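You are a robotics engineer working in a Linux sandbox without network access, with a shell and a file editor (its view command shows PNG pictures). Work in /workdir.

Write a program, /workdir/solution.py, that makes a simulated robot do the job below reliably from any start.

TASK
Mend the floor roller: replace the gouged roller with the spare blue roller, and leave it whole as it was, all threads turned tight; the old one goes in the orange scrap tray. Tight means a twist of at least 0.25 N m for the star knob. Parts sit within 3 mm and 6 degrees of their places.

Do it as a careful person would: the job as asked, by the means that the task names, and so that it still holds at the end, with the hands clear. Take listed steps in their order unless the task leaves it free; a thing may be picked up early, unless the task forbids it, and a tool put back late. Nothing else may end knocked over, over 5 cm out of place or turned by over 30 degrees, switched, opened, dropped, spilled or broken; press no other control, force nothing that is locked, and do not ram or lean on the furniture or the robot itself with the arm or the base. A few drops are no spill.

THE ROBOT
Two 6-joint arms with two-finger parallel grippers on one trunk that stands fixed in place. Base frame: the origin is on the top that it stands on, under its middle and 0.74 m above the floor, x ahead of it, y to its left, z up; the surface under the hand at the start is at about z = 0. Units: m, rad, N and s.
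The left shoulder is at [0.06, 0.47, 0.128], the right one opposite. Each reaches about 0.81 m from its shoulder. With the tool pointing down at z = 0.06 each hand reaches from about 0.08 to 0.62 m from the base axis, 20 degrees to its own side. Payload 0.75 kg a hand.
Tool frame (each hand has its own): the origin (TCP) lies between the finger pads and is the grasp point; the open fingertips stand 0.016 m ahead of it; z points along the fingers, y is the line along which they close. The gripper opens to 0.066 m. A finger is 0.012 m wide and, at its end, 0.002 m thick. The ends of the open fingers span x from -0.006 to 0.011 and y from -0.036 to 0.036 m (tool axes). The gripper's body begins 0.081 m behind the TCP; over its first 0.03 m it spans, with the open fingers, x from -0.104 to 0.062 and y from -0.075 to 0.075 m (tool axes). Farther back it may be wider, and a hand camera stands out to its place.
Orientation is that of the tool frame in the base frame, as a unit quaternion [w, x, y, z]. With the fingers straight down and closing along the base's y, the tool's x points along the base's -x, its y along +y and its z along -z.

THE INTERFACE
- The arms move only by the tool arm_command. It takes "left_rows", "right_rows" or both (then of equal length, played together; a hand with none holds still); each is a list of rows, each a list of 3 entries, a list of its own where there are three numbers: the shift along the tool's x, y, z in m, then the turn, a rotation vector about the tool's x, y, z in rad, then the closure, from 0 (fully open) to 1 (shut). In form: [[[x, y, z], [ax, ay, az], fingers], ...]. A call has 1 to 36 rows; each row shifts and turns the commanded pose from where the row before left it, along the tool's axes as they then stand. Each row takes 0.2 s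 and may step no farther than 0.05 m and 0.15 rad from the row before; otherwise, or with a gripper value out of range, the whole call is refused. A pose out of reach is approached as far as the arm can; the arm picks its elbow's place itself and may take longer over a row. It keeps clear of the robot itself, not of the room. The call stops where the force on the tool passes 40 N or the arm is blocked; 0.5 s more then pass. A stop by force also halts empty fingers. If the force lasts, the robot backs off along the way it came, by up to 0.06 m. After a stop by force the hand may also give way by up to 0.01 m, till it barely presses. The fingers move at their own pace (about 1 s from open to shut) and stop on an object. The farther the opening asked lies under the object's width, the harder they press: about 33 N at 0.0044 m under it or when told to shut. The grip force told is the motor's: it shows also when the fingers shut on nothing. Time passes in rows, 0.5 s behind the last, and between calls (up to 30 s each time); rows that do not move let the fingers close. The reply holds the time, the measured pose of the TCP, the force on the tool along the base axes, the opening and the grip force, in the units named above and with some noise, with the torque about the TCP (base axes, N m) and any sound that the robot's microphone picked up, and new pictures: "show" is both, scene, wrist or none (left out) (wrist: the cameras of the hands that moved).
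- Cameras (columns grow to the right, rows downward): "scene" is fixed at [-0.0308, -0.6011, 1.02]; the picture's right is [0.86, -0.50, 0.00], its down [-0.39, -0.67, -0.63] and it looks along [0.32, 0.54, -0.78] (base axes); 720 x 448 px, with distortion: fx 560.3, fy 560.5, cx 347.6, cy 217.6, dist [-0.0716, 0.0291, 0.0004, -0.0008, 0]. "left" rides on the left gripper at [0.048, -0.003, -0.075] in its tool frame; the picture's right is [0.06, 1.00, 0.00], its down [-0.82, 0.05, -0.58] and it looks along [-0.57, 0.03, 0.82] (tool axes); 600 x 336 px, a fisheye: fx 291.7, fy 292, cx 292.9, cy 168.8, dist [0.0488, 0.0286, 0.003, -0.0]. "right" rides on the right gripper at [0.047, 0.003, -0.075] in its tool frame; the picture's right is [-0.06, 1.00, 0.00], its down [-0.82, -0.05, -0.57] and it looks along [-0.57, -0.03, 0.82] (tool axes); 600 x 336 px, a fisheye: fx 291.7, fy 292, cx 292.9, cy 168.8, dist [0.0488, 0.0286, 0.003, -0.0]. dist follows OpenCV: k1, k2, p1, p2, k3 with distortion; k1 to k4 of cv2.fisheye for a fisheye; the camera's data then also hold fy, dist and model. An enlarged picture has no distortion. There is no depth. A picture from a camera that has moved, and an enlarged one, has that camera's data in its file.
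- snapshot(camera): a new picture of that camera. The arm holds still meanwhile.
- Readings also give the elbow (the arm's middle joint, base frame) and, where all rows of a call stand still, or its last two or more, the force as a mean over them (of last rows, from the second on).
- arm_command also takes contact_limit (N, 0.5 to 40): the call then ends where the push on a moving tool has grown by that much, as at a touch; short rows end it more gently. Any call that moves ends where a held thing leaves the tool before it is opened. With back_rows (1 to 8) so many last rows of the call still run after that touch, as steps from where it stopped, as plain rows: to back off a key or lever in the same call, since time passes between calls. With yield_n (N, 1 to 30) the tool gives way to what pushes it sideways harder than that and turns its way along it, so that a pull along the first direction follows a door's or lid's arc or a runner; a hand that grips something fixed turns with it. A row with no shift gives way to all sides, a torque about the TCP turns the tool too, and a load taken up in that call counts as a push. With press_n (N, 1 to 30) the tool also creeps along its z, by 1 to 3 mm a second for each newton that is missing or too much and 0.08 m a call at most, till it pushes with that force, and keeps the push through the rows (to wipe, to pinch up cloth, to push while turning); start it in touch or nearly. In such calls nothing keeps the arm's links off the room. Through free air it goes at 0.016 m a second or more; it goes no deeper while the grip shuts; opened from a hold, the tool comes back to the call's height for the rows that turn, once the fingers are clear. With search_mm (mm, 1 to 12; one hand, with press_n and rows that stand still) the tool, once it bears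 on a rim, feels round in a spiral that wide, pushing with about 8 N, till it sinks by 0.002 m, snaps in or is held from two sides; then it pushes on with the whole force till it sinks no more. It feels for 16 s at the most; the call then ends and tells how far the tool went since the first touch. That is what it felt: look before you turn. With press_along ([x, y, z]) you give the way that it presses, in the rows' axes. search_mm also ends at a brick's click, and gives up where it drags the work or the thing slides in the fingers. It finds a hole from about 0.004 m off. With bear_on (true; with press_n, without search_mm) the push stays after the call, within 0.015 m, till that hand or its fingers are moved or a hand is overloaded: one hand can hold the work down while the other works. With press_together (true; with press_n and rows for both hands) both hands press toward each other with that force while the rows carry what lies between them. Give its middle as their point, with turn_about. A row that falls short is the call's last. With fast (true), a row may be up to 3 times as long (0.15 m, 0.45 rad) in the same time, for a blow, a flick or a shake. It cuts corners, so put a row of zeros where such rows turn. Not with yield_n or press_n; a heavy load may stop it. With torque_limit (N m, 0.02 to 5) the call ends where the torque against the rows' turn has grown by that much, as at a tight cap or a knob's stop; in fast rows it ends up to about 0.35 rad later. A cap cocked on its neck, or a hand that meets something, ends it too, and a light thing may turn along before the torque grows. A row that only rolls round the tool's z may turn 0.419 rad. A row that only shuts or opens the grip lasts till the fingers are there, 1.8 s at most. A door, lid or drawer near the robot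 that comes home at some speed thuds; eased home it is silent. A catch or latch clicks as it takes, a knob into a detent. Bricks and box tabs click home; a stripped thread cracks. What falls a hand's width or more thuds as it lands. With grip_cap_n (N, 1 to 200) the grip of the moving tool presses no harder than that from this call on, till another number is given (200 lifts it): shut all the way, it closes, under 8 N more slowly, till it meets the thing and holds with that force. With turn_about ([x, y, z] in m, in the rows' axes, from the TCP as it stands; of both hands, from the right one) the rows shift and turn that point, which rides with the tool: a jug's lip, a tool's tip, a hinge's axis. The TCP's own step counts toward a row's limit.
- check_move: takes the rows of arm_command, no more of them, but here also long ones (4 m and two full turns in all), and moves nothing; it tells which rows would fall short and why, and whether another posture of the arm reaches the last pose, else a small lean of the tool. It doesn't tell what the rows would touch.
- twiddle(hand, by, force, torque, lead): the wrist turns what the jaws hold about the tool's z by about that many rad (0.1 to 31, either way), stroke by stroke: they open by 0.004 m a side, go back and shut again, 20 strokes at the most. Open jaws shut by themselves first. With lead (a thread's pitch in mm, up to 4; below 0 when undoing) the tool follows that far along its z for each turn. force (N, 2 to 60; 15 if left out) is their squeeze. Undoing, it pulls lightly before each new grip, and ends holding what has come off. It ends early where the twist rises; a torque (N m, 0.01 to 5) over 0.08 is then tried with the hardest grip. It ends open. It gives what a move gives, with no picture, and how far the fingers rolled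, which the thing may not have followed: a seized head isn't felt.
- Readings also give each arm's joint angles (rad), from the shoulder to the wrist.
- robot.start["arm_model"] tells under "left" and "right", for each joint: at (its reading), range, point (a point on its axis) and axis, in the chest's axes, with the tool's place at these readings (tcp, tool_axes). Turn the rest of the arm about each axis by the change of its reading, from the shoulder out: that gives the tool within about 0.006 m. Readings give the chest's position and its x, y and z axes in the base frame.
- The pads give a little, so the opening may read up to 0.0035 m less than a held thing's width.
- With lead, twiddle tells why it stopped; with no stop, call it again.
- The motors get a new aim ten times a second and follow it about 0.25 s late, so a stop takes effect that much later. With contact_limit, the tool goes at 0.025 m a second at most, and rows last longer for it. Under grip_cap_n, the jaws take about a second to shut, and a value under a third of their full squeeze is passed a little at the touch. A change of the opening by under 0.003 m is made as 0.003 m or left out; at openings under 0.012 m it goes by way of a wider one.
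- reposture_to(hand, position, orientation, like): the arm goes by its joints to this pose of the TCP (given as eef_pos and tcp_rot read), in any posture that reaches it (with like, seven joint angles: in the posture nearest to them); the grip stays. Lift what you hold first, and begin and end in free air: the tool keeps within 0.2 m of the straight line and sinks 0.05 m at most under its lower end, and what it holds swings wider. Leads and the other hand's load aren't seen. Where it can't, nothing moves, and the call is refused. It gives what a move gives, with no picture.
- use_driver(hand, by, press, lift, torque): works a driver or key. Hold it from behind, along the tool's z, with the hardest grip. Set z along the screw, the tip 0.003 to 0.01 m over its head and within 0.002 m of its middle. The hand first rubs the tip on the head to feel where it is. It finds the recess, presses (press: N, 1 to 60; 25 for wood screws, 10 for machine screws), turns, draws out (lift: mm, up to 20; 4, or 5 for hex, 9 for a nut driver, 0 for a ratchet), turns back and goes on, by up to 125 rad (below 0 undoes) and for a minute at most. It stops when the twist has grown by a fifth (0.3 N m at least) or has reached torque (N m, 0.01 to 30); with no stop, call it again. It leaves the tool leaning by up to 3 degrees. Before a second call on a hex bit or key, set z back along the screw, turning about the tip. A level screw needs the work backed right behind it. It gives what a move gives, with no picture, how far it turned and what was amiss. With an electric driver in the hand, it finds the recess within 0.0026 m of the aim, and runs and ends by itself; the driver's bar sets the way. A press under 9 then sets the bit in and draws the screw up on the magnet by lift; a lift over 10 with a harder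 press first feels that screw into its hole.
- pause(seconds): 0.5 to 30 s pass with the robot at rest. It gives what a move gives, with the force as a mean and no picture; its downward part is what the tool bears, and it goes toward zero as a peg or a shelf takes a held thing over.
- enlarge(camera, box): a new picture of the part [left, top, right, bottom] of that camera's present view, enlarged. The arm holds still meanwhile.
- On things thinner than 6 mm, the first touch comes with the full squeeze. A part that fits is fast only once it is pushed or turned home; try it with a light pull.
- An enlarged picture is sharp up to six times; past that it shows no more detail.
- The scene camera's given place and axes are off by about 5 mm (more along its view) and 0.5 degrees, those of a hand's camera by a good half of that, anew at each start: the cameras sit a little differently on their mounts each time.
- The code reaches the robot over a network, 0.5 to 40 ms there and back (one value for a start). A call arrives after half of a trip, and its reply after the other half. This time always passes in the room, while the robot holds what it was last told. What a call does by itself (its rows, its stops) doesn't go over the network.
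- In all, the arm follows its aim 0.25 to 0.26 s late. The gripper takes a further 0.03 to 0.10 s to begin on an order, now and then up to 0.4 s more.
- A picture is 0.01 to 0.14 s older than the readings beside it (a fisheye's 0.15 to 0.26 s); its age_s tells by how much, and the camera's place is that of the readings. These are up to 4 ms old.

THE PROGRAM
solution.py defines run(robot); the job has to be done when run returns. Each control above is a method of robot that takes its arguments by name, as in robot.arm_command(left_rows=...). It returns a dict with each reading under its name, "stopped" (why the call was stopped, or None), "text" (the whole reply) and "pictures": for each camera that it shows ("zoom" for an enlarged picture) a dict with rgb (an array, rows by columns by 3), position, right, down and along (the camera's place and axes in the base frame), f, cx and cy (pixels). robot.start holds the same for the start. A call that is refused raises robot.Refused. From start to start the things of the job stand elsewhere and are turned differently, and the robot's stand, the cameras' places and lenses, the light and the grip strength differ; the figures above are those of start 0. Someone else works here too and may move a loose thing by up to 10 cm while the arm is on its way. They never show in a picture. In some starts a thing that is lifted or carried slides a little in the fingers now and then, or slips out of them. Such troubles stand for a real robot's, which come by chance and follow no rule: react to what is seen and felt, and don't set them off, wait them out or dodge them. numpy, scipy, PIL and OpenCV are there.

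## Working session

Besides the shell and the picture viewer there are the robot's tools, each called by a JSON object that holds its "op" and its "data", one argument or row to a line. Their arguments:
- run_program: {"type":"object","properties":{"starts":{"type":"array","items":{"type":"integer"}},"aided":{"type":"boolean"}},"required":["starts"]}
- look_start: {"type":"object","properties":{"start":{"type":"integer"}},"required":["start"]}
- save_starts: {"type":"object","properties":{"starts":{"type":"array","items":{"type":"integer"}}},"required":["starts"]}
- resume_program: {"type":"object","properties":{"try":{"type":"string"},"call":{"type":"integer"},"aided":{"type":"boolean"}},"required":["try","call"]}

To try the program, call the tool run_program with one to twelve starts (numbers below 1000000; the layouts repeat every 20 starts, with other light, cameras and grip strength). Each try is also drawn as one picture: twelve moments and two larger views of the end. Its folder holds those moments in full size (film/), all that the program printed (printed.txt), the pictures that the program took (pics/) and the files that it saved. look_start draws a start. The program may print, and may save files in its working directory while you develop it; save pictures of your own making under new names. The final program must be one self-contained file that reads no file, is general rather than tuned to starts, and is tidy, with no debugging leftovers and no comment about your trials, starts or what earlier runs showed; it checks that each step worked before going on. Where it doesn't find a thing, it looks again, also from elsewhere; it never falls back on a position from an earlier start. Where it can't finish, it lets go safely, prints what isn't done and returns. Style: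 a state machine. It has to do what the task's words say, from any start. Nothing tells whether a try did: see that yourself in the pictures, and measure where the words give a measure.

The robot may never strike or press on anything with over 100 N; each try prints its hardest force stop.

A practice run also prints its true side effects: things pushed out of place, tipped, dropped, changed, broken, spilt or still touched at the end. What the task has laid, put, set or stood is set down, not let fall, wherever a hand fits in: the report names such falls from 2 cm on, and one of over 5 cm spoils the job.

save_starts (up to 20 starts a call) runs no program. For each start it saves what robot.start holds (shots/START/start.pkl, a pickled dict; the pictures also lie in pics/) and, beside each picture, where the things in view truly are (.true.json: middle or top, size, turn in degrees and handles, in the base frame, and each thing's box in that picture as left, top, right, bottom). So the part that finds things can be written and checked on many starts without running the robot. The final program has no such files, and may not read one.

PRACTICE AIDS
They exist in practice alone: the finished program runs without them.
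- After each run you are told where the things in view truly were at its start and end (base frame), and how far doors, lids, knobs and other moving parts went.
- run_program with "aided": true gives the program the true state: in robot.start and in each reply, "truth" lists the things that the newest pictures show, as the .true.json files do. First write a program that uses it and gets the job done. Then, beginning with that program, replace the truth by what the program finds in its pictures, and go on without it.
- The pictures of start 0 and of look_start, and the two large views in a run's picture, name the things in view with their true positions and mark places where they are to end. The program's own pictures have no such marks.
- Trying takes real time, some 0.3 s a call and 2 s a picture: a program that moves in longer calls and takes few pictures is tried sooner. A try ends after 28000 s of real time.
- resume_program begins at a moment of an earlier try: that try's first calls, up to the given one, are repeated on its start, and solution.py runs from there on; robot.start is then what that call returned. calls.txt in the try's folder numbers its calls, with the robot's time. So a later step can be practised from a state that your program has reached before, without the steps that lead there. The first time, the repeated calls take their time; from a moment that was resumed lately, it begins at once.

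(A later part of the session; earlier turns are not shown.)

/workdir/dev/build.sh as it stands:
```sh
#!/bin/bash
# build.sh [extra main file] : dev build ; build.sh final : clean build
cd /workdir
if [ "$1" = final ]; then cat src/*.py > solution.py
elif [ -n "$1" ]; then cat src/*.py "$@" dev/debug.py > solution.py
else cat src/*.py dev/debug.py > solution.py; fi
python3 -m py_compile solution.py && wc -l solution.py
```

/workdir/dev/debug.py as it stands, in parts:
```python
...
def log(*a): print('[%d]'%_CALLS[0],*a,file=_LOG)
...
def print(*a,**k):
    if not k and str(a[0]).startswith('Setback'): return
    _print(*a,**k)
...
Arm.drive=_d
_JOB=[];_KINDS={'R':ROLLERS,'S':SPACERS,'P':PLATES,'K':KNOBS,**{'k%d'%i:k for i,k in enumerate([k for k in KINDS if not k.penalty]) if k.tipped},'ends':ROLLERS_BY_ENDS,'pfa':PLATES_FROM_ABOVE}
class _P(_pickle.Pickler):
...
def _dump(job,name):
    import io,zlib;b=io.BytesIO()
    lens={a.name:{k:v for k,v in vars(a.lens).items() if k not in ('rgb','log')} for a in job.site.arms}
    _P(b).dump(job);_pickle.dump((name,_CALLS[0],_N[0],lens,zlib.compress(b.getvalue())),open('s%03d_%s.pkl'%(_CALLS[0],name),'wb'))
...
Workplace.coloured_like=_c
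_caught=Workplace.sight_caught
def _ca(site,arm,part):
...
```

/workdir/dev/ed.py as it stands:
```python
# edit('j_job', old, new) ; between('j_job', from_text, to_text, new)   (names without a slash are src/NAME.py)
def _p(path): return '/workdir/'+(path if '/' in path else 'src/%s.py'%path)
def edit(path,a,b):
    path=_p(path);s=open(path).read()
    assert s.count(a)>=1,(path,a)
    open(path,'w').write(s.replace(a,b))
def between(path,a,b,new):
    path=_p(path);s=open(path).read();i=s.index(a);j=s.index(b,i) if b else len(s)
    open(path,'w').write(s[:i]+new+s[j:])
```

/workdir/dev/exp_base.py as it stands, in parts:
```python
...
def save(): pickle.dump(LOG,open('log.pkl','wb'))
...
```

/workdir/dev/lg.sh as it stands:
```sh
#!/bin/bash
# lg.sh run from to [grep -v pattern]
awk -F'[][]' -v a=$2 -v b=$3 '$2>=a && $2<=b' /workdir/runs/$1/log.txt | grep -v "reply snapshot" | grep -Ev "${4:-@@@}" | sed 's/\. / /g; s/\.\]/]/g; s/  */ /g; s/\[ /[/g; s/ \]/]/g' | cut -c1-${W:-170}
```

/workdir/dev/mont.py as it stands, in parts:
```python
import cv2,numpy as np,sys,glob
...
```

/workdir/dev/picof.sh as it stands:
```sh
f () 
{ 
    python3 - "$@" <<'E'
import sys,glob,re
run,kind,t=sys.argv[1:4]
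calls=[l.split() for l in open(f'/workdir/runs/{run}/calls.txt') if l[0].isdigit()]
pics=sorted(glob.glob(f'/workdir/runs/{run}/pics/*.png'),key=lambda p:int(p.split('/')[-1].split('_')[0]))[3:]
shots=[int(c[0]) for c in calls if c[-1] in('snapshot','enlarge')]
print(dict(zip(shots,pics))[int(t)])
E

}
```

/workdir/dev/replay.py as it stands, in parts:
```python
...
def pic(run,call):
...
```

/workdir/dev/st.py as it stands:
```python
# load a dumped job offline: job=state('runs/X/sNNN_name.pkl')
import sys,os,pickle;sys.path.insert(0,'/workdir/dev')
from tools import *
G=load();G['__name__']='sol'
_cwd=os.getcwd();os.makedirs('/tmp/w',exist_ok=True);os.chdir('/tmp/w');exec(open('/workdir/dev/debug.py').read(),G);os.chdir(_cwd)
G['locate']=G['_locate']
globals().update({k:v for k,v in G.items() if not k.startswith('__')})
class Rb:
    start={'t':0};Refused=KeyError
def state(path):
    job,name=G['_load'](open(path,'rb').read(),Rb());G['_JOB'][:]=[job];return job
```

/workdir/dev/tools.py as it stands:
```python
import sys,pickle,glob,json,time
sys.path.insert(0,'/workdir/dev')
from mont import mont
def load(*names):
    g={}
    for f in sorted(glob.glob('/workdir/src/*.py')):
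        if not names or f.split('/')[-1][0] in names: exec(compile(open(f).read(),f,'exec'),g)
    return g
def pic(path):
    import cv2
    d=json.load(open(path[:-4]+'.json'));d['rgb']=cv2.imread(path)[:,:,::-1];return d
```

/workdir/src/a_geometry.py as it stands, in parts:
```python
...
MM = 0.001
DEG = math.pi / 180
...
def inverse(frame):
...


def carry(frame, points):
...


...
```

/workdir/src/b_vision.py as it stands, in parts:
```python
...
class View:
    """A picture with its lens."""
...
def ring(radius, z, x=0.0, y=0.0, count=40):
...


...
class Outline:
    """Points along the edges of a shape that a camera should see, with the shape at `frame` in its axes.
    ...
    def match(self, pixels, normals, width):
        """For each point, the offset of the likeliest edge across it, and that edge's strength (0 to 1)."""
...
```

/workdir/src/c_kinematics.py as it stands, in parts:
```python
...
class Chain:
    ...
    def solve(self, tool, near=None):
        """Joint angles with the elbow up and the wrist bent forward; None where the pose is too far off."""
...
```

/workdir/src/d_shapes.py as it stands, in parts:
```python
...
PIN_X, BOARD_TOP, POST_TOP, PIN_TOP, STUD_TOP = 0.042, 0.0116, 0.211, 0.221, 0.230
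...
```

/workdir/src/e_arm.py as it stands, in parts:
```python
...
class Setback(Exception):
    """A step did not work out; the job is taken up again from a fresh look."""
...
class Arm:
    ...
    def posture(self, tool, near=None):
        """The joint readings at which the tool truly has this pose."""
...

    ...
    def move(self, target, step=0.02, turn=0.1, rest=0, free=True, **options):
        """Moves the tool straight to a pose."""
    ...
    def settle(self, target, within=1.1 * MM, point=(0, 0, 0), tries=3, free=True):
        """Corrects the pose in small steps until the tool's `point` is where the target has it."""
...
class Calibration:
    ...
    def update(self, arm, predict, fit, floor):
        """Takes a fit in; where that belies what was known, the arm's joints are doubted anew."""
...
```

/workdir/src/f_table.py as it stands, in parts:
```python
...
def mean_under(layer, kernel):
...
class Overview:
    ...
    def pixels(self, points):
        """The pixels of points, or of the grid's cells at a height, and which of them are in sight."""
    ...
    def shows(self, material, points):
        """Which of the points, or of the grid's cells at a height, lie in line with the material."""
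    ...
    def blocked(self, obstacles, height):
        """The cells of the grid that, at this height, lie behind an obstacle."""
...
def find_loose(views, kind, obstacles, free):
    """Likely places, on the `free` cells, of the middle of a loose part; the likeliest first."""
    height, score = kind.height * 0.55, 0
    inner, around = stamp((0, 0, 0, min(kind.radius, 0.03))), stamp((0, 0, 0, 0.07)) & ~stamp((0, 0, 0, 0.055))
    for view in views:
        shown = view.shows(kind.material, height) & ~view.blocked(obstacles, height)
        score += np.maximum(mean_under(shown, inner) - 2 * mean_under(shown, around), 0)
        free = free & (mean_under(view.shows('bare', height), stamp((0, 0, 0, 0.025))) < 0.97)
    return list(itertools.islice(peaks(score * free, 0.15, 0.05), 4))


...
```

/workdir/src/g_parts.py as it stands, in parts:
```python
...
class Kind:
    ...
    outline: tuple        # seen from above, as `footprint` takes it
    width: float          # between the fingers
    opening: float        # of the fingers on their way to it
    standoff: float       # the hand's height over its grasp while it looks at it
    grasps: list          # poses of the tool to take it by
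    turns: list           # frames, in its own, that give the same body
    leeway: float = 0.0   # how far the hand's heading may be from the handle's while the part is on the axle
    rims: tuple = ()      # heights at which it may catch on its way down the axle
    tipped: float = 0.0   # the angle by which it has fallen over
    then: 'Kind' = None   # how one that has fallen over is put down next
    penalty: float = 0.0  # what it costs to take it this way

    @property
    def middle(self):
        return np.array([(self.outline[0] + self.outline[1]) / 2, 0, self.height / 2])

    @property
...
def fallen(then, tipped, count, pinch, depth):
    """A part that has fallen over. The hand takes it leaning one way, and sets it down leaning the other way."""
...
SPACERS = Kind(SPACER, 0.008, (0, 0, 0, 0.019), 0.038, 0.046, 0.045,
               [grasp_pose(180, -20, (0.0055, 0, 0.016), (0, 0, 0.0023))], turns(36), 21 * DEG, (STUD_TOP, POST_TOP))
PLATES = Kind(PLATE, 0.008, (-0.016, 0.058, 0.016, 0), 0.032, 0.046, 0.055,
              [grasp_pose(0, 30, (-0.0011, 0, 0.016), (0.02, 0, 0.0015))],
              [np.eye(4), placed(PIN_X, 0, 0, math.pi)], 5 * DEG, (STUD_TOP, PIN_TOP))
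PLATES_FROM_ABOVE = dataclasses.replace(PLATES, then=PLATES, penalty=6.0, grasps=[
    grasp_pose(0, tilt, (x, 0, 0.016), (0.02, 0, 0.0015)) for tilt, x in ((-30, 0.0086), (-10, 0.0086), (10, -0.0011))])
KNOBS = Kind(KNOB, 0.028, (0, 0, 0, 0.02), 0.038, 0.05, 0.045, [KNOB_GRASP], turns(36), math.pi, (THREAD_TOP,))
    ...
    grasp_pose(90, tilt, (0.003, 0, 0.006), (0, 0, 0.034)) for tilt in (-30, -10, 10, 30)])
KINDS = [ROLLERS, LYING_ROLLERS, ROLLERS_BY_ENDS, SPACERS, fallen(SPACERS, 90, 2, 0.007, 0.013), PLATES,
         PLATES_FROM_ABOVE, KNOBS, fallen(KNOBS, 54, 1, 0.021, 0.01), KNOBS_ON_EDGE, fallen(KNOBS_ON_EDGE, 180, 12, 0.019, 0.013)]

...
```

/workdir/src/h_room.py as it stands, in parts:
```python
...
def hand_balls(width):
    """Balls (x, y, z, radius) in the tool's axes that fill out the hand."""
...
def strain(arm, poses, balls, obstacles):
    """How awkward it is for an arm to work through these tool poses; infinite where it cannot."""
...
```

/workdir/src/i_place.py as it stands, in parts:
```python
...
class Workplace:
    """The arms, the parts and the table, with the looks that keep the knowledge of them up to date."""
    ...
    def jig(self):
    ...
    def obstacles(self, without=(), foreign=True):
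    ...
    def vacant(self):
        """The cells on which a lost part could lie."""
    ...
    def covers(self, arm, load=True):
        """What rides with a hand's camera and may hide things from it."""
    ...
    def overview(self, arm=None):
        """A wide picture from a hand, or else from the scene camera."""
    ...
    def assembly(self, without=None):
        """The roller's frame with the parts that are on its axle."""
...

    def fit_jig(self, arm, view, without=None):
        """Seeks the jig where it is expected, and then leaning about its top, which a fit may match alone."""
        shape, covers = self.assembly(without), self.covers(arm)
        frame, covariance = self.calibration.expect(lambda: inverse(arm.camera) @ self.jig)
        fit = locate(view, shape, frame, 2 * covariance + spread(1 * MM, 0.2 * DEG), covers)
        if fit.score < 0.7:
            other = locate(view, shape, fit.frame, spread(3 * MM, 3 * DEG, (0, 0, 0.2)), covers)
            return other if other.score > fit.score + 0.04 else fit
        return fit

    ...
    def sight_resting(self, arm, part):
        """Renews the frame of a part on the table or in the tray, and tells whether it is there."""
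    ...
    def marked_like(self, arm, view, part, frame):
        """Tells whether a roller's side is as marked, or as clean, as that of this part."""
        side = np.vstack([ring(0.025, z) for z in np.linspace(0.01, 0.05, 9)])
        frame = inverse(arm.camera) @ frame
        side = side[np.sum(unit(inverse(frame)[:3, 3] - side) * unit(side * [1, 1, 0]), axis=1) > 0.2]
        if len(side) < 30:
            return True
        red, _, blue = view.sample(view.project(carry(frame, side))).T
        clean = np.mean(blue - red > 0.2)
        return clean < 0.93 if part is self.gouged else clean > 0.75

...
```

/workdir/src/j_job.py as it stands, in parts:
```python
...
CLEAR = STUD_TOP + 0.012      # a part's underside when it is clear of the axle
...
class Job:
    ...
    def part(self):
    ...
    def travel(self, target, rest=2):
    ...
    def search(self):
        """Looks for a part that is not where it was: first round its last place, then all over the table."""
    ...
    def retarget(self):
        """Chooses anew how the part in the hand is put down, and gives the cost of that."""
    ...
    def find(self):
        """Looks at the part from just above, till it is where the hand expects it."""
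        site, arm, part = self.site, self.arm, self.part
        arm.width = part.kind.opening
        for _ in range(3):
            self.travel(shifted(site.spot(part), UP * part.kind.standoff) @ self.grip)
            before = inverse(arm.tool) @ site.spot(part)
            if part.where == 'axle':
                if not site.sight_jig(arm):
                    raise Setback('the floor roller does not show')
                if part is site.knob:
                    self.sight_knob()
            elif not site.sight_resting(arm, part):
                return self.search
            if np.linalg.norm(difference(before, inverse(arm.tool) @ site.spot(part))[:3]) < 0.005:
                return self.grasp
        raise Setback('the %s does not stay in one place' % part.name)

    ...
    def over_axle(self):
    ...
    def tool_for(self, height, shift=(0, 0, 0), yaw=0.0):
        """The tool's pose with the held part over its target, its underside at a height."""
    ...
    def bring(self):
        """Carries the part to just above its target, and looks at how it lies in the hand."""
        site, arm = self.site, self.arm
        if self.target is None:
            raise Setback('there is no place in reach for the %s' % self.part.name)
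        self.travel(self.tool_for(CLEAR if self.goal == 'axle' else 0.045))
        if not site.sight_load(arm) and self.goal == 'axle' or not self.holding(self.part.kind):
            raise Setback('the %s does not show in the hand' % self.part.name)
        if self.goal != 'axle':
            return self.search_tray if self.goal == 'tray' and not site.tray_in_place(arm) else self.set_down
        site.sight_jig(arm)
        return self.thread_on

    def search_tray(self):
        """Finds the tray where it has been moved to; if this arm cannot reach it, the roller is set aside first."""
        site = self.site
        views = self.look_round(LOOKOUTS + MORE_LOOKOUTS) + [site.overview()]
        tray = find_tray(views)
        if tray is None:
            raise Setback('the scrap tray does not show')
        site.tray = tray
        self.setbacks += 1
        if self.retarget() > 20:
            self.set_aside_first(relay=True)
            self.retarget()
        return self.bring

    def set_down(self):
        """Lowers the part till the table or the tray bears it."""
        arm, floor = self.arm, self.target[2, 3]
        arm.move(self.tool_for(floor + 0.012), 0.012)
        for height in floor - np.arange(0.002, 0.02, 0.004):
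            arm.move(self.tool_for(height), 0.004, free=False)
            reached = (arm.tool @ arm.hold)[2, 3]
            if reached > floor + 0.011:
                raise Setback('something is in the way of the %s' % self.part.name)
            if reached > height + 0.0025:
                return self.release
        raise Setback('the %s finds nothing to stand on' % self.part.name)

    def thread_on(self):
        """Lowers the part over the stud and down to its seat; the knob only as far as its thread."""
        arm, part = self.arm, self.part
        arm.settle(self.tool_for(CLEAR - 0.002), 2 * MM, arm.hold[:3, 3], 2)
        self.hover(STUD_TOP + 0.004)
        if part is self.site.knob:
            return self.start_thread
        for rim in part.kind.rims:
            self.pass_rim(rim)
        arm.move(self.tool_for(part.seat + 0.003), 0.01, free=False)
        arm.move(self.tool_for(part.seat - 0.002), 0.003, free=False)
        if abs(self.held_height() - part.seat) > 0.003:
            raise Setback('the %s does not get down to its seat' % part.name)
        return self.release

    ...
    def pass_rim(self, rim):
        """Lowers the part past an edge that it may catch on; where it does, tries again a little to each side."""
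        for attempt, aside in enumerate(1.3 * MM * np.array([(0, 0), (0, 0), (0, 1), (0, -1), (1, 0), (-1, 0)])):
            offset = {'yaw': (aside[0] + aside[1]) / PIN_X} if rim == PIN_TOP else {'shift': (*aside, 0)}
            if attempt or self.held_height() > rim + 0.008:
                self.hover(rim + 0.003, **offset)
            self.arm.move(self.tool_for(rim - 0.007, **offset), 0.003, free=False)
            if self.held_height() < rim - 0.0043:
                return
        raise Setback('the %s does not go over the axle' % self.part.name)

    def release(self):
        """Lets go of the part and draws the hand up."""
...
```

```bash
cd /workdir; dev/lg.sh 024_start9 338 375 "colour|sync|chi2|TRUTH|reply" | cut -c1-190 | head -44
```

```text
[340] travel l 10 t 648 [72 188 179] miss [0.5 0.3 -0.6] [-0 -0.2 -0.1] lead [0 -0 -5 -4 2 -1] F [-1 -1 4] Mz 0.04 t6 -0.06 w 46.1 g 0
[342] fit 131 PLATE score 0.31 n 170 moved [-0 -0.1 -0.2] [-0.1 -0 0]
[342] fit 132 PLATE score 0.80 n 201 moved [3.5 0 0.2] [-0.6 0.4 -0.1]
[342] fit 133 PLATE score 0.80 n 201 moved [-0 -0 0] [-0.6 0.4 0]
[342] fit 134 PLATE score 0.80 n 201 moved [-0 0 0.1] [-0.6 0.4 -0]
[342] stray at [0.175 0.225] True [0.1589 0.217 0.0023] 29 tipped 0.0
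[342] == plan side plate -> axle left t 648 cpu 63
[342] take [0.1589 0.217 0.0023] 29 put [0 0 0.211] 0 left tipped 0.0 
[342] == find side plate -> axle left t 648 cpu 63
[344] travel l 7 t 654 [171 222 74] miss [1.2 -0.9 0.7] [-0.1 0.1 -0.1] lead [2 -18 3 -0 0 4] F [0 -9 -2] Mz 0.03 t6 -0.02 w 46.1 g 0
[345] fit 135 PLATE score 0.82 n 225 moved [1.3 -0.8 -1.8] [-0.1 0.4 0.1]
[345] == grasp side plate -> axle left t 654 cpu 64
[346] grasp l 5 t 656 [172 223 24] miss [0.3 -0.1 -0.1] [0 0.1 -0.2] lead [0 0 -0 -5 2 7] F [0 -2 4] Mz 0.15 t6 0.04 w 46.1 g 0
[347] grasp l 2 t 657 [172 223 16] miss [0.5 -0.4 -0.4] [0.1 0.1 -0.1] lead [4 -2 2 -5 1 6] F [-0 -2 5] Mz 0.18 t6 0.06 w 46.1 g 0
[348] grasp l 1 t 658 [172 223 16] lead [2 -4 1 -2 1 0] F [-0 -3 6] Mz 0.18 t6 0.02 w 31.0 g 33
[348] hold [-0.3 -0 0.9] [-0.1 0.2 0.1]
[348] == lift side plate -> axle left t 658 cpu 64
[349] lift l 4 t 659 [171 224 46] miss [-1 1 0.1] [0.1 -0 -0] held [-92.4 120.3 30.2] lead [-2 -17 -17 -1 5 -3] F [0 -0 -8] Mz -0.14 t6 -0.03 w 31.0 g 33
[349] == bring side plate -> axle left t 659 cpu 64
[351] travel l 21 t 665 [264 99 256] miss [-0.4 1.8 -1.4] [0.3 -0 0] held [-0.4 1.9 240.6] lead [-2 -22 -10 -5 -2 1] F [4 -14 5] Mz 0.11 t6 -0.01 w 31.0 g 32
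[352] fit 136 PLATE score 0.83 n 264 moved [0.3 0 -0.6] [-0.2 -0.1 -0.1]
[353] fit 137 jig score 0.55 n 72 moved [2.7 -0.7 1] [-0.9 -0.2 0]
[353] fit 138 jig score 0.58 n 73 moved [1.3 -0.1 -0.4] [-0 -0.1 0]
[353] hold [0 0 0.3] [-0.3 0 -0.1]
[353] == thread_on side plate -> axle left t 665 cpu 65
[354] thread_on l 1 t 667 [264 96 258] miss [0 -0.8 1.9] [-0.2 0 0.1] held [0 -0.9 241.9] lead [-1 -26 -13 -2 -5 2] F [2 -8 -1] Mz 0.15 t6 0.01 w 31.0 g 33
[355] thread_on l 1 t 668 [264 97 256] miss [0.1 0.2 0.4] [-0.3 -0.1 -0] held [-0.1 0.2 240.4] lead [-1 -21 -6 -1 4 -0] F [4 -12 5] Mz 0.04 t6 0.04 w 31.0 g 33
[356] hover l 2 t 668 [265 98 249] miss [0.8 1.3 -0.6] [0.2 0.1 -0] held [0.7 1.3 233.4] lead [2 1 -6 -8 -1 6] F [-0 -2 5] Mz 0.15 t6 0.02 w 31.0 g 34
[357] hover l 1 t 669 [266 97 250] miss [1.6 -0 -0] [0 -0.1 0.3] held [1.6 -0.1 234] lead [4 -4 -19 -4 -1 0] F [-3 11 -4] Mz -0.09 t6 -0.01 w 31.0 g 34
[358] hover l 1 t 670 [265 97 249] miss [1.1 0.1 -0.8] [0.1 0 0] held [1.1 0.2 233.3] lead [5 -26 -3 -5 0 3] F [4 -14 4] Mz 0.14 t6 0.00 w 31.0 g 33
[359] hover l 1 t 671 [265 98 250] miss [0.8 0.9 -0.3] [0 0 0.1] held [0.8 0.9 233.7] lead [5 -24 -5 -5 1 3] F [3 -14 4] Mz 0.13 t6 -0.00 w 31.0 g 33
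[360] pass_rim l 4 t 672 [265 97 242] miss [0.8 -0.1 3.1] [-0.1 -0.3 -0.3] held [0.9 -0.1 226] lead [3 1 3 -3 -3 9] F [1 -4 11] Mz 0.12 t6 0.02 w 31.0 g 33
[361] hover l 2 t 673 [264 97 249] miss [-0 0.2 -0] [0.2 -0.1 -0.1] held [-0 0.3 233] lead [3 -2 -21 0 3 -0] F [-3 11 -6] Mz -0.12 t6 -0.00 w 31.0 g 33
[362] pass_rim l 4 t 674 [264 96 242] miss [-0.2 -1.5 2.9] [-0.1 -0.3 -0.1] held [-0.1 -1.5 225.8] lead [-0 -4 9 -2 -8 3] F [1 -4 11] Mz 0.11 t6 0.03 w 31.0 g 33
[363] hover l 2 t 675 [264 98 250] miss [-0.5 -0.2 0.5] [0 0.1 -0.3] held [-0.5 1.2 233.5] lead [-1 -24 -20 -3 5 4] F [1 -2 -8] Mz -0.08 t6 0.02 w 31.0 g 33
[364] pass_rim l 4 t 677 [264 97 242] miss [0.2 -1.1 2.6] [-0.2 -0.1 -0.3] held [0.2 0.2 225.6] lead [0 -1 5 -7 -3 9] F [1 -3 11] Mz 0.1 t6 0.00 w 31.0 g 33
[365] pass_rim l 4 t 678 [266 96 236] miss [1.6 -1.2 6.3] [-0.8 -0.7 -0.3] held [1.8 -1.4 220.2] lead [3 5 6 2 1 5] F [0 -5 15] Mz 0.11 t6 0.01 w 31.0 g 33
[366] hover l 2 t 679 [264 96 240] miss [0.1 -0.8 0.1] [-0 -0 -0.3] held [0.1 -0.8 224.1] lead [3 -3 -20 -1 7 2] F [-3 10 -6] Mz -0.11 t6 -0.00 w 31.0 g 33
[367] hover l 1 t 680 [264 97 240] miss [0.2 0.1 -0] [0.2 0 0] held [0 0.1 224] lead [3 -26 0 -1 2 4] F [4 -12 2] Mz -0.16 t6 -0.05 w 31.0 g 34
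[368] pass_rim l 4 t 681 [266 96 236] miss [1.4 -1 6.3] [-0.6 -0.8 -0.3] held [1.6 -1.1 220.1] lead [1 4 7 4 -1 5] F [-1 -6 15] Mz 0.14 t6 0.02 w 31.0 g 33
[369] hover l 2 t 682 [264 97 239] miss [0.2 -0.1 -0.8] [0.3 -0.1 0] held [0.3 0 223.2] lead [1 -5 -20 1 2 3] F [-3 11 -6] Mz -0.1 t6 0.01 w 31.0 g 33
[370] hover l 1 t 683 [264 97 239] miss [-0.6 -0.5 -0.7] [-0 0 0.1] held [-0.7 -0.5 223.3] lead [1 -26 -20 -1 3 -1] F [1 -4 -4] Mz -0.01 t6 0.01 w 31.0 g 33
[371] hover l 1 t 683 [264 97 240] miss [-0.7 -0.6 -0.5] [0.1 0 -0.1] held [-0.7 -0.5 223.5] lead [-2 -26 -20 -1 3 -1] F [1 -3 -6] Mz -0.12 t6 -0.00 w 31.0 g 33
[372] hover l 1 t 684 [264 97 240] miss [-0.7 -0.5 -0.2] [0 0 -0.1] held [-0.7 -0.5 223.8] lead [-2 -26 -19 -2 2 -2] F [1 -2 -6] Mz -0.07 t6 0.03 w 31.0 g 33
```

```bash
cd /workdir; for r in runs/022_start1{11,19,24,28,33,49}; do awk '/== bring side plate -> axle/{f=1} f&&/fit .* jig/{print;exit}' $r/log.txt; done | cut -c1-120; dev/lg.sh 024_start9 386 468 "colour|sync|chi2|TRUTH|reply|hover|pass_rim|thread_on|travel|lift" | cut -c1-150 | head -30; R=runs/024_start9; python3 dev/mont.py 3 420 420 $R/fit136.jpg $R/fit137.jpg $R/fit140.jpg
```

```text
[249]    fit 52 jig score 0.77 n 109 moved [ 1.4  0.3 -0.1] [ 0.2 -0.1 -0. ]
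[250]    fit 55 jig score 0.80 n 96 moved [ 1.6 -0.8  1.3] [-0.2 -0.2 -0.1]
[269]    fit 52 jig score 0.75 n 76 moved [ 1.6 -0.7  0.7] [-0.1 -0.2  0. ]
[267]    fit 59 jig score 0.68 n 72 moved [ 2.3 -0.4  1.2] [-0.1 -0.3  0.1]
[257]    fit 53 jig score 0.59 n 96 moved [ 0.8 -0.5  0.5] [-0.1 -0.1  0.1]
[246]    fit 53 jig score 0.77 n 62 moved [ 1.2 -0.1  0.3] [ 0.1 -0.2  0.1]
[386] !! Setback('the side plate does not go over the axle')
[386] == recover side plate -> axle left t 697 cpu 65
[387] == bring side plate -> axle left t 698 cpu 65
[390] fit 139 PLATE score 0.81 n 262 moved [-0.9 0 5.9] [-0.2 12.7 -0.1]
[391] fit 140 jig score 0.61 n 104 moved [0.3 1.9 0] [0.3 0 -0.6]
[391] fit 141 jig score 0.61 n 105 moved [1.1 0.4 -0.9] [0.1 -0.3 -0.1]
[391] hold [-0.9 0.1 6.2] [-0.5 12.7 -0.2]
[420] !! Setback('the side plate does not go over the axle')
[420] == recover side plate -> axle left t 729 cpu 66
[421] == bring side plate -> axle left t 730 cpu 66
[424] fit 142 PLATE score 0.72 n 258 moved [-0.2 0.3 2.2] [-0 3.4 -0.4]
[425] fit 143 jig score 0.00 n 0 moved [0 0 0] [0 0 0]
[425] fit 144 jig score 0.00 n 0 moved [0 0 0] [0 0 0]
[425] hold [-0.6 0.4 8.4] [-0.6 16.1 -0.6]
[464] !! Setback('the side plate does not go over the axle')
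[464] == recover side plate -> axle left t 770 cpu 67
[465] == bring side plate -> table left t 771 cpu 67
[468] fit 145 PLATE score 0.77 n 282 moved [-0.7 -0.5 4] [0.7 12 0.6]
[468] hold [-0.1 -0 12.4] [0.2 28.1 -0.1]
[468] == set_down side plate -> table left t 777 cpu 68
```

View /workdir/pics/z.png

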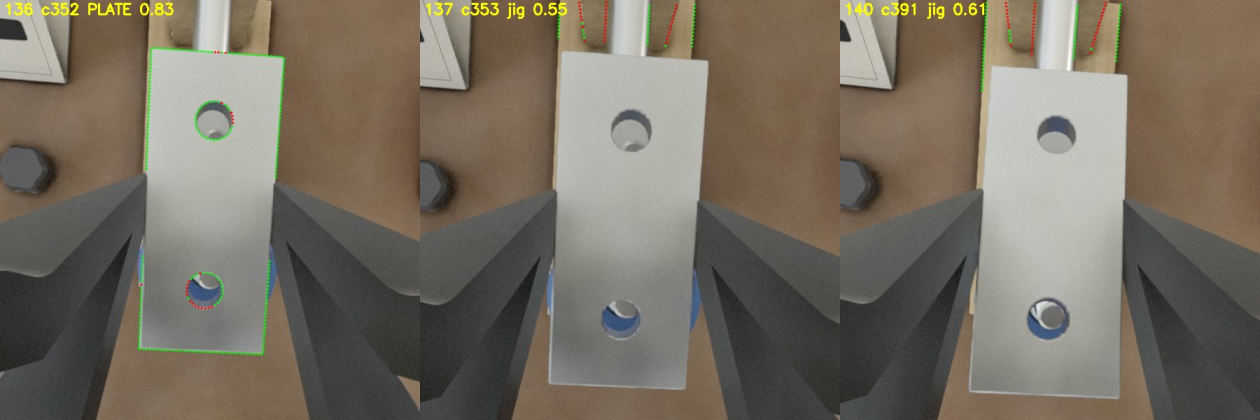

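```bash
cd /workdir; cat > dev/rims.py <<'E'
# rims.py RUNGLOB : for each threading, the jig fit before it and the count of pass_rim pushes
import sys,glob,re,collections
T=collections.defaultdict(list)
for d in sorted(glob.glob('/workdir/runs/%s'%sys.argv[1])):
    cur=None
    for l in open(d+'/log.txt'):
        m=re.search(r'== (\w+) (.*) -> (\w+)',l)
        if m:
            if m[1]=='bring' and m[3]=='axle': cur={'n':0,'push':0,'sc':0,'after':''};T[m[2]].append(cur)
            elif m[1]=='plan': cur=None
            st=m[1]
        elif cur is not None:
            f=re.search(r'jig score (\S+) n (\d+)',l)
            if f and st=='bring' and not cur['n']: cur['n']=int(f[2]);cur['sc']=f[1]
            if ' pass_rim ' in l and 'miss' in l: cur['push']+=1
            if '!!' in l: cur['after']+='!'
for k,v in T.items(): print(k,' '.join('%d/%s:%d%s'%(c['n'],str(c['sc'])[1:],c['push'],c['after']) for c in v))
E
dev/py dev/rims.py '022_*'; dev/py dev/rims.py '024_*'
```

```text
spare roller 167/.95:2 287/.83:2 155/.94:2 257/.88:2 248/.82:2 154/.95:2 232/.85:2 266/.83:2 172/.92:2 143/.95:2 264/.86:2 237/.80:3
spacer 383/.73:2 430/.71:2 353/.72:2 395/.71:4 435/.68:6 388/.73:3 373/.73:2 387/.68:3 287/.76:3 409/.75:2 372/.80:2 404/.75:3
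outer roller 155/.89:2 219/.81:2 134/.86:2 308/.82:2 150/.84:2 149/.86:2 168/.83:2 246/.85:2 191/.83:2 207/.83:2 187/.84:2 252/.78:2
side plate 109/.77:2 96/.80:2 76/.75:2 72/.68:2 96/.59:2 100/.71:2 0/:0! 46/.84:2 87/.72:2 30/.63:2 106/.57:2 62/.77:2 139/.86:2
star knob 889/.63:0 860/.56:0 908/.60:0 846/.57:0 900/.62:0 857/.57:0 742/.64:0! 828/.61:0 895/.58:0 616/.66:0 771/.63:0 854/.62:0 826/.62:0
spare roller 140/.96:2 251/.90:3 241/.85:2 159/.95:2 195/.88:2 172/.94:2 138/.93:2
spacer 394/.76:2 390/.70:2 408/.69:2 354/.68:2 383/.64:2 358/.66:2
outer roller 184/.82:2 0/:0! 203/.83:2 160/.84:2 189/.81:2 159/.82:2 176/.84:2
side plate 82/.71:2 62/.70:2 100/.65:2 79/.80:3 132/.75:2 72/.55:9! 104/.61:6! 0/.00:10!!!!!!!!
star knob 906/.62:0 656/.67:0 688/.70:0 918/.54:0 720/.63:0
```

```bash
cd /workdir; cat > /tmp/b.py <<'E'
import glob,re,numpy as np
out=[]
for d in sorted(glob.glob('/workdir/runs/01[5-9]_*')+glob.glob('/workdir/runs/02*')):
    try: L=open(d+'/log.txt').read().split('\n')
    except: continue
    st=None;last=None
    for l in L:
        m=re.search(r'== (\w+) (.*) -> (\w+)',l)
        if m: st=m.groups()
        m=re.match(r'\[(\d+)\]\s+hold \[(.*?)\] \[(.*?)\]',l)
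        if m:
            v=np.array((m[2]+' '+m[3]).split(),float)
            if st[0]=='bring' and last is not None:
                dv=v-last
                if np.abs(dv[:3]).max()>3 or np.abs(dv[3:5]).max()>4: out.append('%s %s %s %s %s'%(d[-12:],m[1],st[1],st[2],dv.round(0)))
            last=v
        if st and st[0]=='plan': last=None
print(len(out));print('\n'.join(out[:50]))
E
dev/py /tmp/b.py
```

```text
32
/017_start60 221 side plate axle [ 0.  0. -3. -0. -2. -0.]
/017_start62 227 side plate axle [ 0.  0. -5. -0. -1. -0.]
/017_start67 171 spare roller axle [ 1.  0. -5.  0. -3.  0.]
/017_start67 208 spacer axle [-1.  0.  0.  1.  6.  0.]
/017_start67 231 outer roller axle [-1.  0. -8.  0.  2. -0.]
/017_start69 87 side plate table [ 0. -0. -3.  0. -0.  0.]
/017_start78 101 side plate table [-4.  0. -2.  0. -4. -0.]
/017_start78 123 outer roller table [-4.  0. -1.  1. -3.  0.]
/017_start78 230 outer roller axle [4. 1. 3. 1. 2. 0.]
018_start103 159 gouged roller tray [ 2.  0. -8.  0. -3.  0.]
/018_start90 120 outer roller table [ 4.  0. -1.  0. -6.  0.]
/018_start90 232 outer roller axle [ 2.  0. -6.  0. -2.  0.]
/018_start94 99 side plate table [ 1.  0. -5. -0. -1.  0.]
/018_start94 167 gouged roller tray [ 2.  0. -3.  0. -2.  0.]
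/018_start97 275 side plate axle [-1.  0.  2. -0.  5. -0.]
/020_start11 345 side plate axle [-0.  0. -4. -0. -2. -0.]
/020_start19 97 side plate table [ 0.  0. -4.  0. -1. -0.]
s/020_start3 138 outer roller table [-7. -0.  4. 13. -0. 18.]
s/020_start3 299 outer roller table [   1.    0.   -1.  282.    1. -223.]
s/021_start8 159 outer roller table [   1.    0.   -0.  281.    0. -224.]
022_start111 98 side plate table [ 0.  0. -4. -0. -0.  0.]
022_start111 249 side plate axle [ 0.  0. -5. -0. -0. -0.]
022_start119 277 star knob axle [ 4. -0. -1. -0. -2.  0.]
022_start135 281 star knob table [-4.  1.  6. -5.  4. -1.]
022_start146 278 star knob axle [ 3. -0. -1. -0. -5.  0.]
/023_start13 176 outer roller table [   1.   -0.   -1. -281.    1.  224.]
/023_start15 198 gouged roller tray [   1.   -0.   -1. -281.    0.  224.]
/023_start15 318 outer roller table [   0.   -1.   -0. -284.    0.  221.]
s/023_start7 141 star knob table [   0.    0.   -0.  124.    1. -338.]
/024_start17 304 side plate axle [ 1.  0. -4. -0. -0. -0.]
s/024_start9 391 side plate axle [-1.  0.  6. -0. 13. -0.]
s/024_start9 468 side plate table [ 0. -0.  4.  1. 12.  0.]
```

```bash
cd /workdir; cat > /tmp/b.py <<'E'
from st import *
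import glob
for run in ('022_start128','022_start149','022_start124'):
    f=[p for p in sorted(glob.glob('/workdir/runs/%s/s*_thread_on.pkl'%run))][-2];job=state(f);site=job.site;arm=job.arm;print(run,job.part.name,arm.name)
    q0=arm.q.copy();obs=site.obstacles([job.part,'axle'])
    for dx,dy in ((0,0),(-.02,.04),(-.04,.04),(-.04,-.04),(0,.04),(0,.06),(-.02,.03),(-.07,0),(.05,0)):
        arm.q=q0;tool=job.tool_for(CLEAR,(dx,dy,0));c=strain(arm,[tool],hand_balls(0.032),obs);q=arm.posture(tool)
        if q is None: print(dx,dy,None);continue
        arm.q=q;v=View.__new__(View);vars(v).update(vars(arm.lens));v.focal=v.focal*3;v.centre=v.centre*3;v.size=v.size*3
        o=Outline(v,site.assembly(),inverse(arm.camera)@site.jig,site.covers(arm))
        print('  ',dx,dy,'strain %.1f'%c,'n',len(o.points),'top',int((o.points[:,2]>0.19).sum()),'stud/pin',int((o.points[:,2]>0.2115).sum()),'dq %.2f'%np.linalg.norm(q-q0))
E
dev/py /tmp/b.py
```

```text
022_start128 side plate left
   0 0 strain 0.0 n 69 top 0 stud/pin 0 dq 0.02
   -0.02 0.04 strain 0.5 n 271 top 201 stud/pin 24 dq 0.30
   -0.04 0.04 strain 4.5 n 326 top 286 stud/pin 59 dq 0.31
   -0.04 -0.04 strain 7.1 n 307 top 268 stud/pin 44 dq 0.53
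   0 0.04 strain 0.0 n 286 top 148 stud/pin 23 dq 0.29
   0 0.06 strain 0.0 n 412 top 190 stud/pin 25 dq 0.42
   -0.02 0.03 strain 1.4 n 249 top 178 stud/pin 23 dq 0.23
   -0.07 0 strain inf n 84 top 69 stud/pin 20 dq 0.22
   0.05 0 strain 0.0 n 304 top 204 stud/pin 36 dq 0.15
022_start149 side plate left
   0 0 strain 0.0 n 60 top 2 stud/pin 0 dq 0.02
   -0.02 0.04 strain 0.0 n 257 top 194 stud/pin 24 dq 0.24
   -0.04 0.04 strain 0.0 n 315 top 280 stud/pin 58 dq 0.28
   -0.04 -0.04 strain 0.0 n 298 top 265 stud/pin 44 dq 0.24
   0 0.04 strain 0.0 n 263 top 140 stud/pin 24 dq 0.22
   0 0.06 strain 0.0 n 398 top 187 stud/pin 26 dq 0.31
   -0.02 0.03 strain 0.0 n 220 top 156 stud/pin 24 dq 0.19
   -0.07 0 strain 0.0 n 76 top 63 stud/pin 17 dq 0.25
   0.05 0 strain 0.0 n 293 top 205 stud/pin 36 dq 0.21
022_start124 side plate left
   0 0 strain 0.0 n 78 top 0 stud/pin 0 dq 0.01
   -0.02 0.04 strain 0.0 n 311 top 231 stud/pin 33 dq 0.41
   -0.04 0.04 strain 0.0 n 355 top 311 stud/pin 61 dq 0.45
   -0.04 -0.04 strain inf n 326 top 283 stud/pin 44 dq 0.48
   0 0.04 strain 0.0 n 310 top 154 stud/pin 21 dq 0.36
   0 0.06 strain 0.0 n 492 top 232 stud/pin 26 dq 0.50
   -0.02 0.03 strain 0.0 n 273 top 192 stud/pin 26 dq 0.33
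   -0.07 0 strain 0.0 n 68 top 54 stud/pin 20 dq 0.27
   0.05 0 strain 0.9 n 310 top 203 stud/pin 36 dq 0.26
```

```bash
cd /workdir; dev/lg.sh 024_start14 195 216 "colour|sync|chi2|TRUTH|travel|fit " | cut -c1-120 | head -20; ls runs/024_start14/s{19,20}*.pkl | xargs -n1 basename | tr '\n' ' '; . dev/picof.sh; python3 dev/mont.py 3 426 260 $(f 024_start14 x 201) $(f 024_start14 x 202) $(f 024_start14 x 205)
```

```text
[195] seated spare roller 0.57 [-0 0.3 85.7] tilt [0.5 0.2] yaw 30
[195] == plan spacer -> axle right t 378 cpu 22
[195] MOVED spacer true [30 155] thought [66 220]
[196] reply reposture_to 380.1 None ['stops so far: 1, the hardest at 46 N']
[197] reply arm_command 387.9 None ['stops so far: 1, the hardest at 46 N']
[198] reply arm_command 390.9 None ['stops so far: 1, the hardest at 46 N']
[198] take [0.0663 0.2204 -0] -37 put [0 0 0.144] -20 left tipped 0.0 
[198] == find spacer -> axle left t 391 cpu 22
[199] reply reposture_to 391.7 None ['stops so far: 1, the hardest at 46 N']
[200] reply arm_command 398.5 None ['stops so far: 1, the hardest at 46 N']
[201] == search spacer -> axle left t 398 cpu 22
[202] reply reposture_to 399.7 None ['stops so far: 1, the hardest at 46 N']
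[203] reply arm_command 404.7 None ['stops so far: 1, the hardest at 46 N']
[206] reply reposture_to 406.1 None ['stops so far: 1, the hardest at 46 N']
[207] reply arm_command 412.1 None ['stops so far: 1, the hardest at 46 N']
[209] stray at [-0.185 0.005] True [-0.1595 -0.0317 -0.0079] -0 tipped 90
[209] == plan spacer -> axle left t 412 cpu 26
[209] !! Setback('no arm can move the spacer')
[209] == recover spacer -> table left t 412 cpu 26
[210] reply arm_command 416.6 None ['stops so far: 1, the hardest at 46 N']
s193_check.pkl s195_plan.pkl s198_find.pkl s201_search.pkl s207_stray.pkl s209_plan.pkl s209_recover.pkl Traceback (most recent call last):
  File "<stdin>", line 6, in <module>
KeyError: 202
```

View /workdir/pics/z.png

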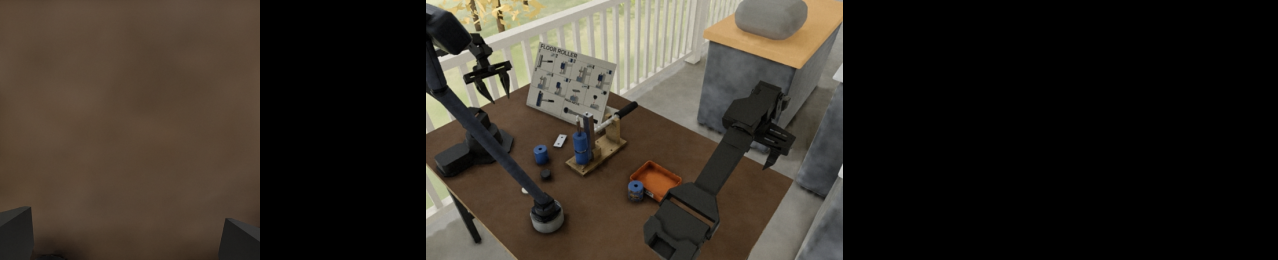

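```bash
cd /workdir; cat >> dev/replay.py <<'E'
def wide(job,run,call):
    d=pic(run,call);site=job.site
    class R:
        def snapshot(s,camera): return {'pictures':{camera:d}}
    site.robot=R()
    if d['rgb'].shape[1]==720: return site.overview()
    v=View(d);arm=min(site.arms,key=lambda a:np.abs(a.lens.centre-v.centre).sum()+np.abs(a.lens.focal-v.focal).sum()) if False else job.arm
    arm.q=arm.chain.solve(v.told@inverse(arm.told_mount),arm.q);return site.overview(arm)
def show(views,material,name='/workdir/pics/z.png',h=0.004):
    out=[]
    for v in views:
        im=v.view.rgb.copy();im[v.masks[material]]=(im[v.masks[material]]*0.4+np.array([150,0,150])).astype(np.uint8);im[v.masks['bare']]=(im[v.masks['bare']]*0.6+np.array([0,60,0])).astype(np.uint8)
        out.append(cv2.resize(im,(640,380)))
    Image.fromarray(np.hstack(out)).save(name)
E
cat > /tmp/b.py <<'E'
from replay import *
job=state('/workdir/runs/024_start14/s201_search.pkl');site=job.site;part=job.part;part.where='unknown'
V=[wide(job,'024_start14',c) for c in (204,205)]
print(find_loose(V,part.kind,site.obstacles(foreign=False),site.vacant()));show(V,'grey')
E
sed -i 's/^_KINDS=.*//' /dev/null; dev/py /tmp/b.py
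```

```text
[array([-0.185,  0.   ]), array([-0.185,  0.165]), array([-0.185,  0.05 ]), array([-0.185,  0.115])]sed: couldn't edit /dev/null: not a regular file
```

View /workdir/pics/z.png

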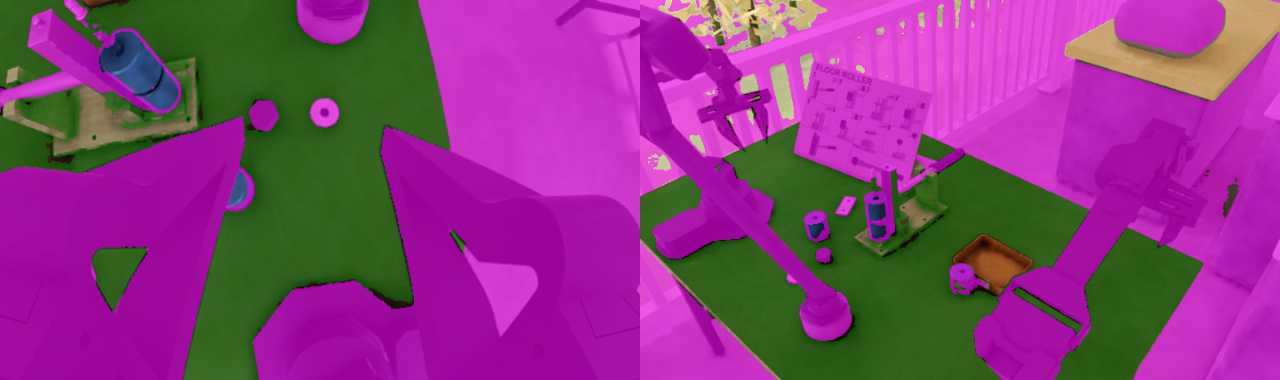

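```bash
cd /workdir; cat > /tmp/e4.py <<'E'
from ed import *
edit('f_table','''        shown = view.shows(kind.material, height) & ~view.blocked(obstacles, height)
        score += np.maximum(mean_under(shown, inner) - 2 * mean_under(shown, around), 0)
''','''        in_sight = view.pixels(height)[1] & ~view.blocked(obstacles, height)
        shown = view.shows(kind.material, height) & in_sight
        score += np.maximum(mean_under(shown, inner) - 2 * mean_under(shown, around) / (mean_under(in_sight, around) + 0.01), 0)
''')
edit('g_parts',''' SPACERS, fallen(SPACERS, 90, 2, 0.007, 0.013), PLATES,
         PLATES_FROM_ABOVE, KNOBS,''',''' SPACERS, PLATES, PLATES_FROM_ABOVE,
         KNOBS,''')
edit('g_parts',"    tipped: float = 0.0 ","    peek: float = 0.0     # how far past the axle it is held for a look at that, which it would hide\n    tipped: float = 0.0 ")
edit('g_parts',"5 * DEG, (STUD_TOP, PIN_TOP))","5 * DEG, (STUD_TOP, PIN_TOP), 0.05)")
edit('j_job',"self.travel(self.tool_for(CLEAR if self.goal == 'axle' else 0.045))",
 "self.travel(self.tool_for(CLEAR, site.jig[:3, 0] * self.part.kind.peek) if self.goal == 'axle' else self.tool_for(0.045))")
edit('j_job','''        arm.settle(self.tool_for(CLEAR - 0.002), 2 * MM''','''        if part.kind.peek:
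            arm.move(self.tool_for(CLEAR), 0.012)
        arm.settle(self.tool_for(CLEAR - 0.002), 2 * MM''')
edit('j_job','''            self.pass_rim(rim)
''','''            if not self.pass_rim(rim):
                if rim == PIN_TOP:
                    return self.release    # it hangs on the stud, where it can be taken afresh
                raise Setback('the %s does not go over the axle' % part.name)
''')
edit('j_job','''        """Lowers the part past an edge that it may catch on; where it does, tries again a little to each side."""''',
'''        """Lowers the part past an edge, and tells whether it went; where it catches, tries again a little to each side."""''')
edit('j_job','''                return
        raise Setback('the %s does not go over the axle' % self.part.name)
''','''                return True
        return False
''')
edit('j_job','''        for height in floor - np.arange(0.002, 0.02, 0.004):''','''        unborne = arm.force[2]
        for height in floor - np.arange(0.002, 0.02, 0.003):''')
edit('j_job','''            if reached > height + 0.0025:''','''            if reached > height + 0.0025 or arm.force[2] > unborne + 10:''')
edit('j_job','''        elif not site.sight_resting(arm, part):
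            return self.search
        return self.go_on
''','''        elif not site.sight_resting(arm, part) or self.goal == 'tray' and not site.stands_in_tray(arm, part):
            return self.search
        return self.go_on
''')
edit('j_job','''            self.retarget()
            return self.lift
''','''            self.retarget()
            return self.search_tray if self.goal == 'tray' and not self.over_axle() else self.lift
''')
edit('i_place','''    def fit_jig(self''','''    def stands_in_tray(self, arm, part):
        view, round_it = self.overview(arm), carry(part.frame, ring(part.kind.radius + 0.01, 0))
        return view.shows('orange', round_it).sum() > view.shows('bare', round_it).sum()

    def fit_jig(self''')
edit('dev/debug.py',"_caught=Workplace.sight_caught","""_tip=Workplace.tray_in_place
def _t(site,arm):
    _dump(_JOB[0],'tray');r=_tip(site,arm);site.overview();log('   tray in place',r);return r
Workplace.tray_in_place=_t
_sit=Workplace.stands_in_tray
def _s2(site,arm,part):
    view, round_it = site.overview(arm), carry(part.frame, ring(part.kind.radius + 0.01, 0))
    log('   in tray: orange',view.shows('orange', round_it).sum(),'bare',view.shows('bare', round_it).sum());return _sit(site,arm,part)
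Workplace.stands_in_tray=_s2
_caught=Workplace.sight_caught""")
edit('dev/debug.py',"enumerate([k for k in KINDS if not k.penalty]) if k.tipped}","zip((0,1,2,4,5,6,7,8),[k for k in KINDS if not k.penalty]) if k.tipped}")
E
dev/py /tmp/e4.py; dev/py /tmp/b.py; grep -n "def ring" -A4 src/b_vision.py; dev/build.sh dev/moved.py
```

```text
[array([0.03, 0.15]), array([0.255, 0.245]), array([-0.03 , -0.045]), array([-0.185,  0.145])]
128:def ring(radius, z, x=0.0, y=0.0, count=40):
129-    a = np.linspace(0, 2 * math.pi, count, endpoint=False)
130-    return np.column_stack([x + radius * np.cos(a), y + radius * np.sin(a), np.full(count, z)])
131-
132-
2239 solution.py
```

```bash
cd /workdir; dev/lg.sh 024_start9 173 188 "colour|chi2|TRUTH" | cut -c1-330 | head -32; grep -m1 "out of reach" runs/024_start9/log.txt | cut -c1-600
```

```text
[173] fit 36 ROLLER score 0.79 n 276 moved [-0.1 -0 0.8] [-0 0.3 0]
[173] == plan spare roller -> axle right t 355 cpu 25
[173] MOVED spare roller true [175 -45] thought [200 -77]
[174] sync True dt 1.4 moved [0 -1 -0 -4 -2 4] None
[175] travel r 17 t 364 [299 -472 360] miss [-0.8 -2.1 0.2] [-0 0.2 -0.1] lead [6 -12 -13 1 -3 12] F [1 0 -6] Mz -0.04 t6 -0.02 w 65.9 g 0
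[175] take [0.2005 -0.0765 0] 4 put [0 0 0.086] -20 left tipped 0.0 
[175] == find spare roller -> axle left t 364 cpu 26
[176] sync True dt 33.9 moved [0 -5 5 -0 3 1] None
[177] travel l 29 t 372 [191 -79 117] miss [-1.7 -2.1 -0.9] [0 -0 -0.4] lead [-1 -16 13 -3 -3 9] F [-1 -4 4] Mz 0.2 t6 0.01 w 65.9 g 0
[178] fit 37 ROLLER score 0.82 n 144 moved [-21.8 37.9 1.6] [-0.3 0.4 -0]
[179] sync True dt 1.1 moved [0 -0 1 -0 -0 -2] None
[180] travel l 14 t 377 [168 -40 120] miss [-0.6 0.4 0.1] [-0.2 -0.1 -0.1] lead [0 -6 -3 -8 1 -0] F [-1 -2 5] Mz 0.25 t6 0.04 w 65.9 g 0
[181] fit 38 ROLLER score 0.75 n 272 moved [-0.1 0.2 -0.1] [-0 0.3 0]
[181] == grasp spare roller -> axle left t 377 cpu 27
[182] reply arm_command 378.5 None ["left hand out of reach, approached as far as the arm can: row 3 (row 3: the arm would meet the robot's body; short by 0.01 m and 0.0 
[182] grasp l 6 t 378 [167 -40 100] miss [-0.7 0.3 42.5] [-0.3 -0.1 0.1] lead [0 0 0 0 0 0] F [-0 -3 4] Mz 0.24 t6 0.02 w 65.9 g 0
[182] !! Setback('the left arm was stopped: out of reach')
[182] == recover spare roller -> axle left t 378 cpu 27
[183] recover l 5 t 380 [169 -40 146] miss [1.3 0.2 6] [-0.8 -0.3 -0.4] lead [1 -22 -28 4 15 -2] F [1 -2 -7] Mz -0.17 t6 0.03 w 65.9 g 0
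[183] == plan spare roller -> axle left t 380 cpu 27
[183] take [0.176 -0.0401 0.0015] -36 put [0 0 0.086] -20 left tipped 0.0 
[183] == find spare roller -> axle left t 380 cpu 27
[184] sync False dt 1.1 moved [-0 0 -2 -1 2 -0] None
[185] travel l 27 t 388 [170 -33 118] miss [0.8 2.6 -1.4] [-0 0 0.1] lead [-1 -2 -9 -1 1 -6] F [0 -4 4] Mz 0.29 t6 0.13 w 65.9 g 0
[186] fit 39 ROLLER score 0.81 n 185 moved [0 0.3 -0.3] [-0.1 0.2 -0]
[186] == grasp spare roller -> axle left t 388 cpu 28
[187] reply arm_command 389.6 None ["left hand out of reach, approached as far as the arm can: row 6 (row 6: the arm would meet the robot's body; short by 0.006 m and 0.0
[187] grasp l 6 t 390 [169 -33 62] miss [-0.6 1.6 5.4] [0.1 0.2 -0.1] lead [0 0 0 0 0 0] F [-2 -2 4] Mz 0.25 t6 0.08 w 65.9 g 0
[187] !! Setback('the left arm was stopped: out of reach')
[187] == recover spare roller -> axle left t 390 cpu 28
[188] recover l 5 t 391 [170 -36 104] miss [1 -2.7 2] [-0.5 -0.6 0] lead [-1 -36 -10 15 2 -13] F [1 -1 -8] Mz -0.23 t6 -0.05 w 65.9 g 0
[188] == search spare roller -> axle left t 391 cpu 28
[182]    reply arm_command 378.5 None ["left hand out of reach, approached as far as the arm can: row 3 (row 3: the arm would meet the robot's body; short by 0.01 m and 0.0 rad)"]
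```

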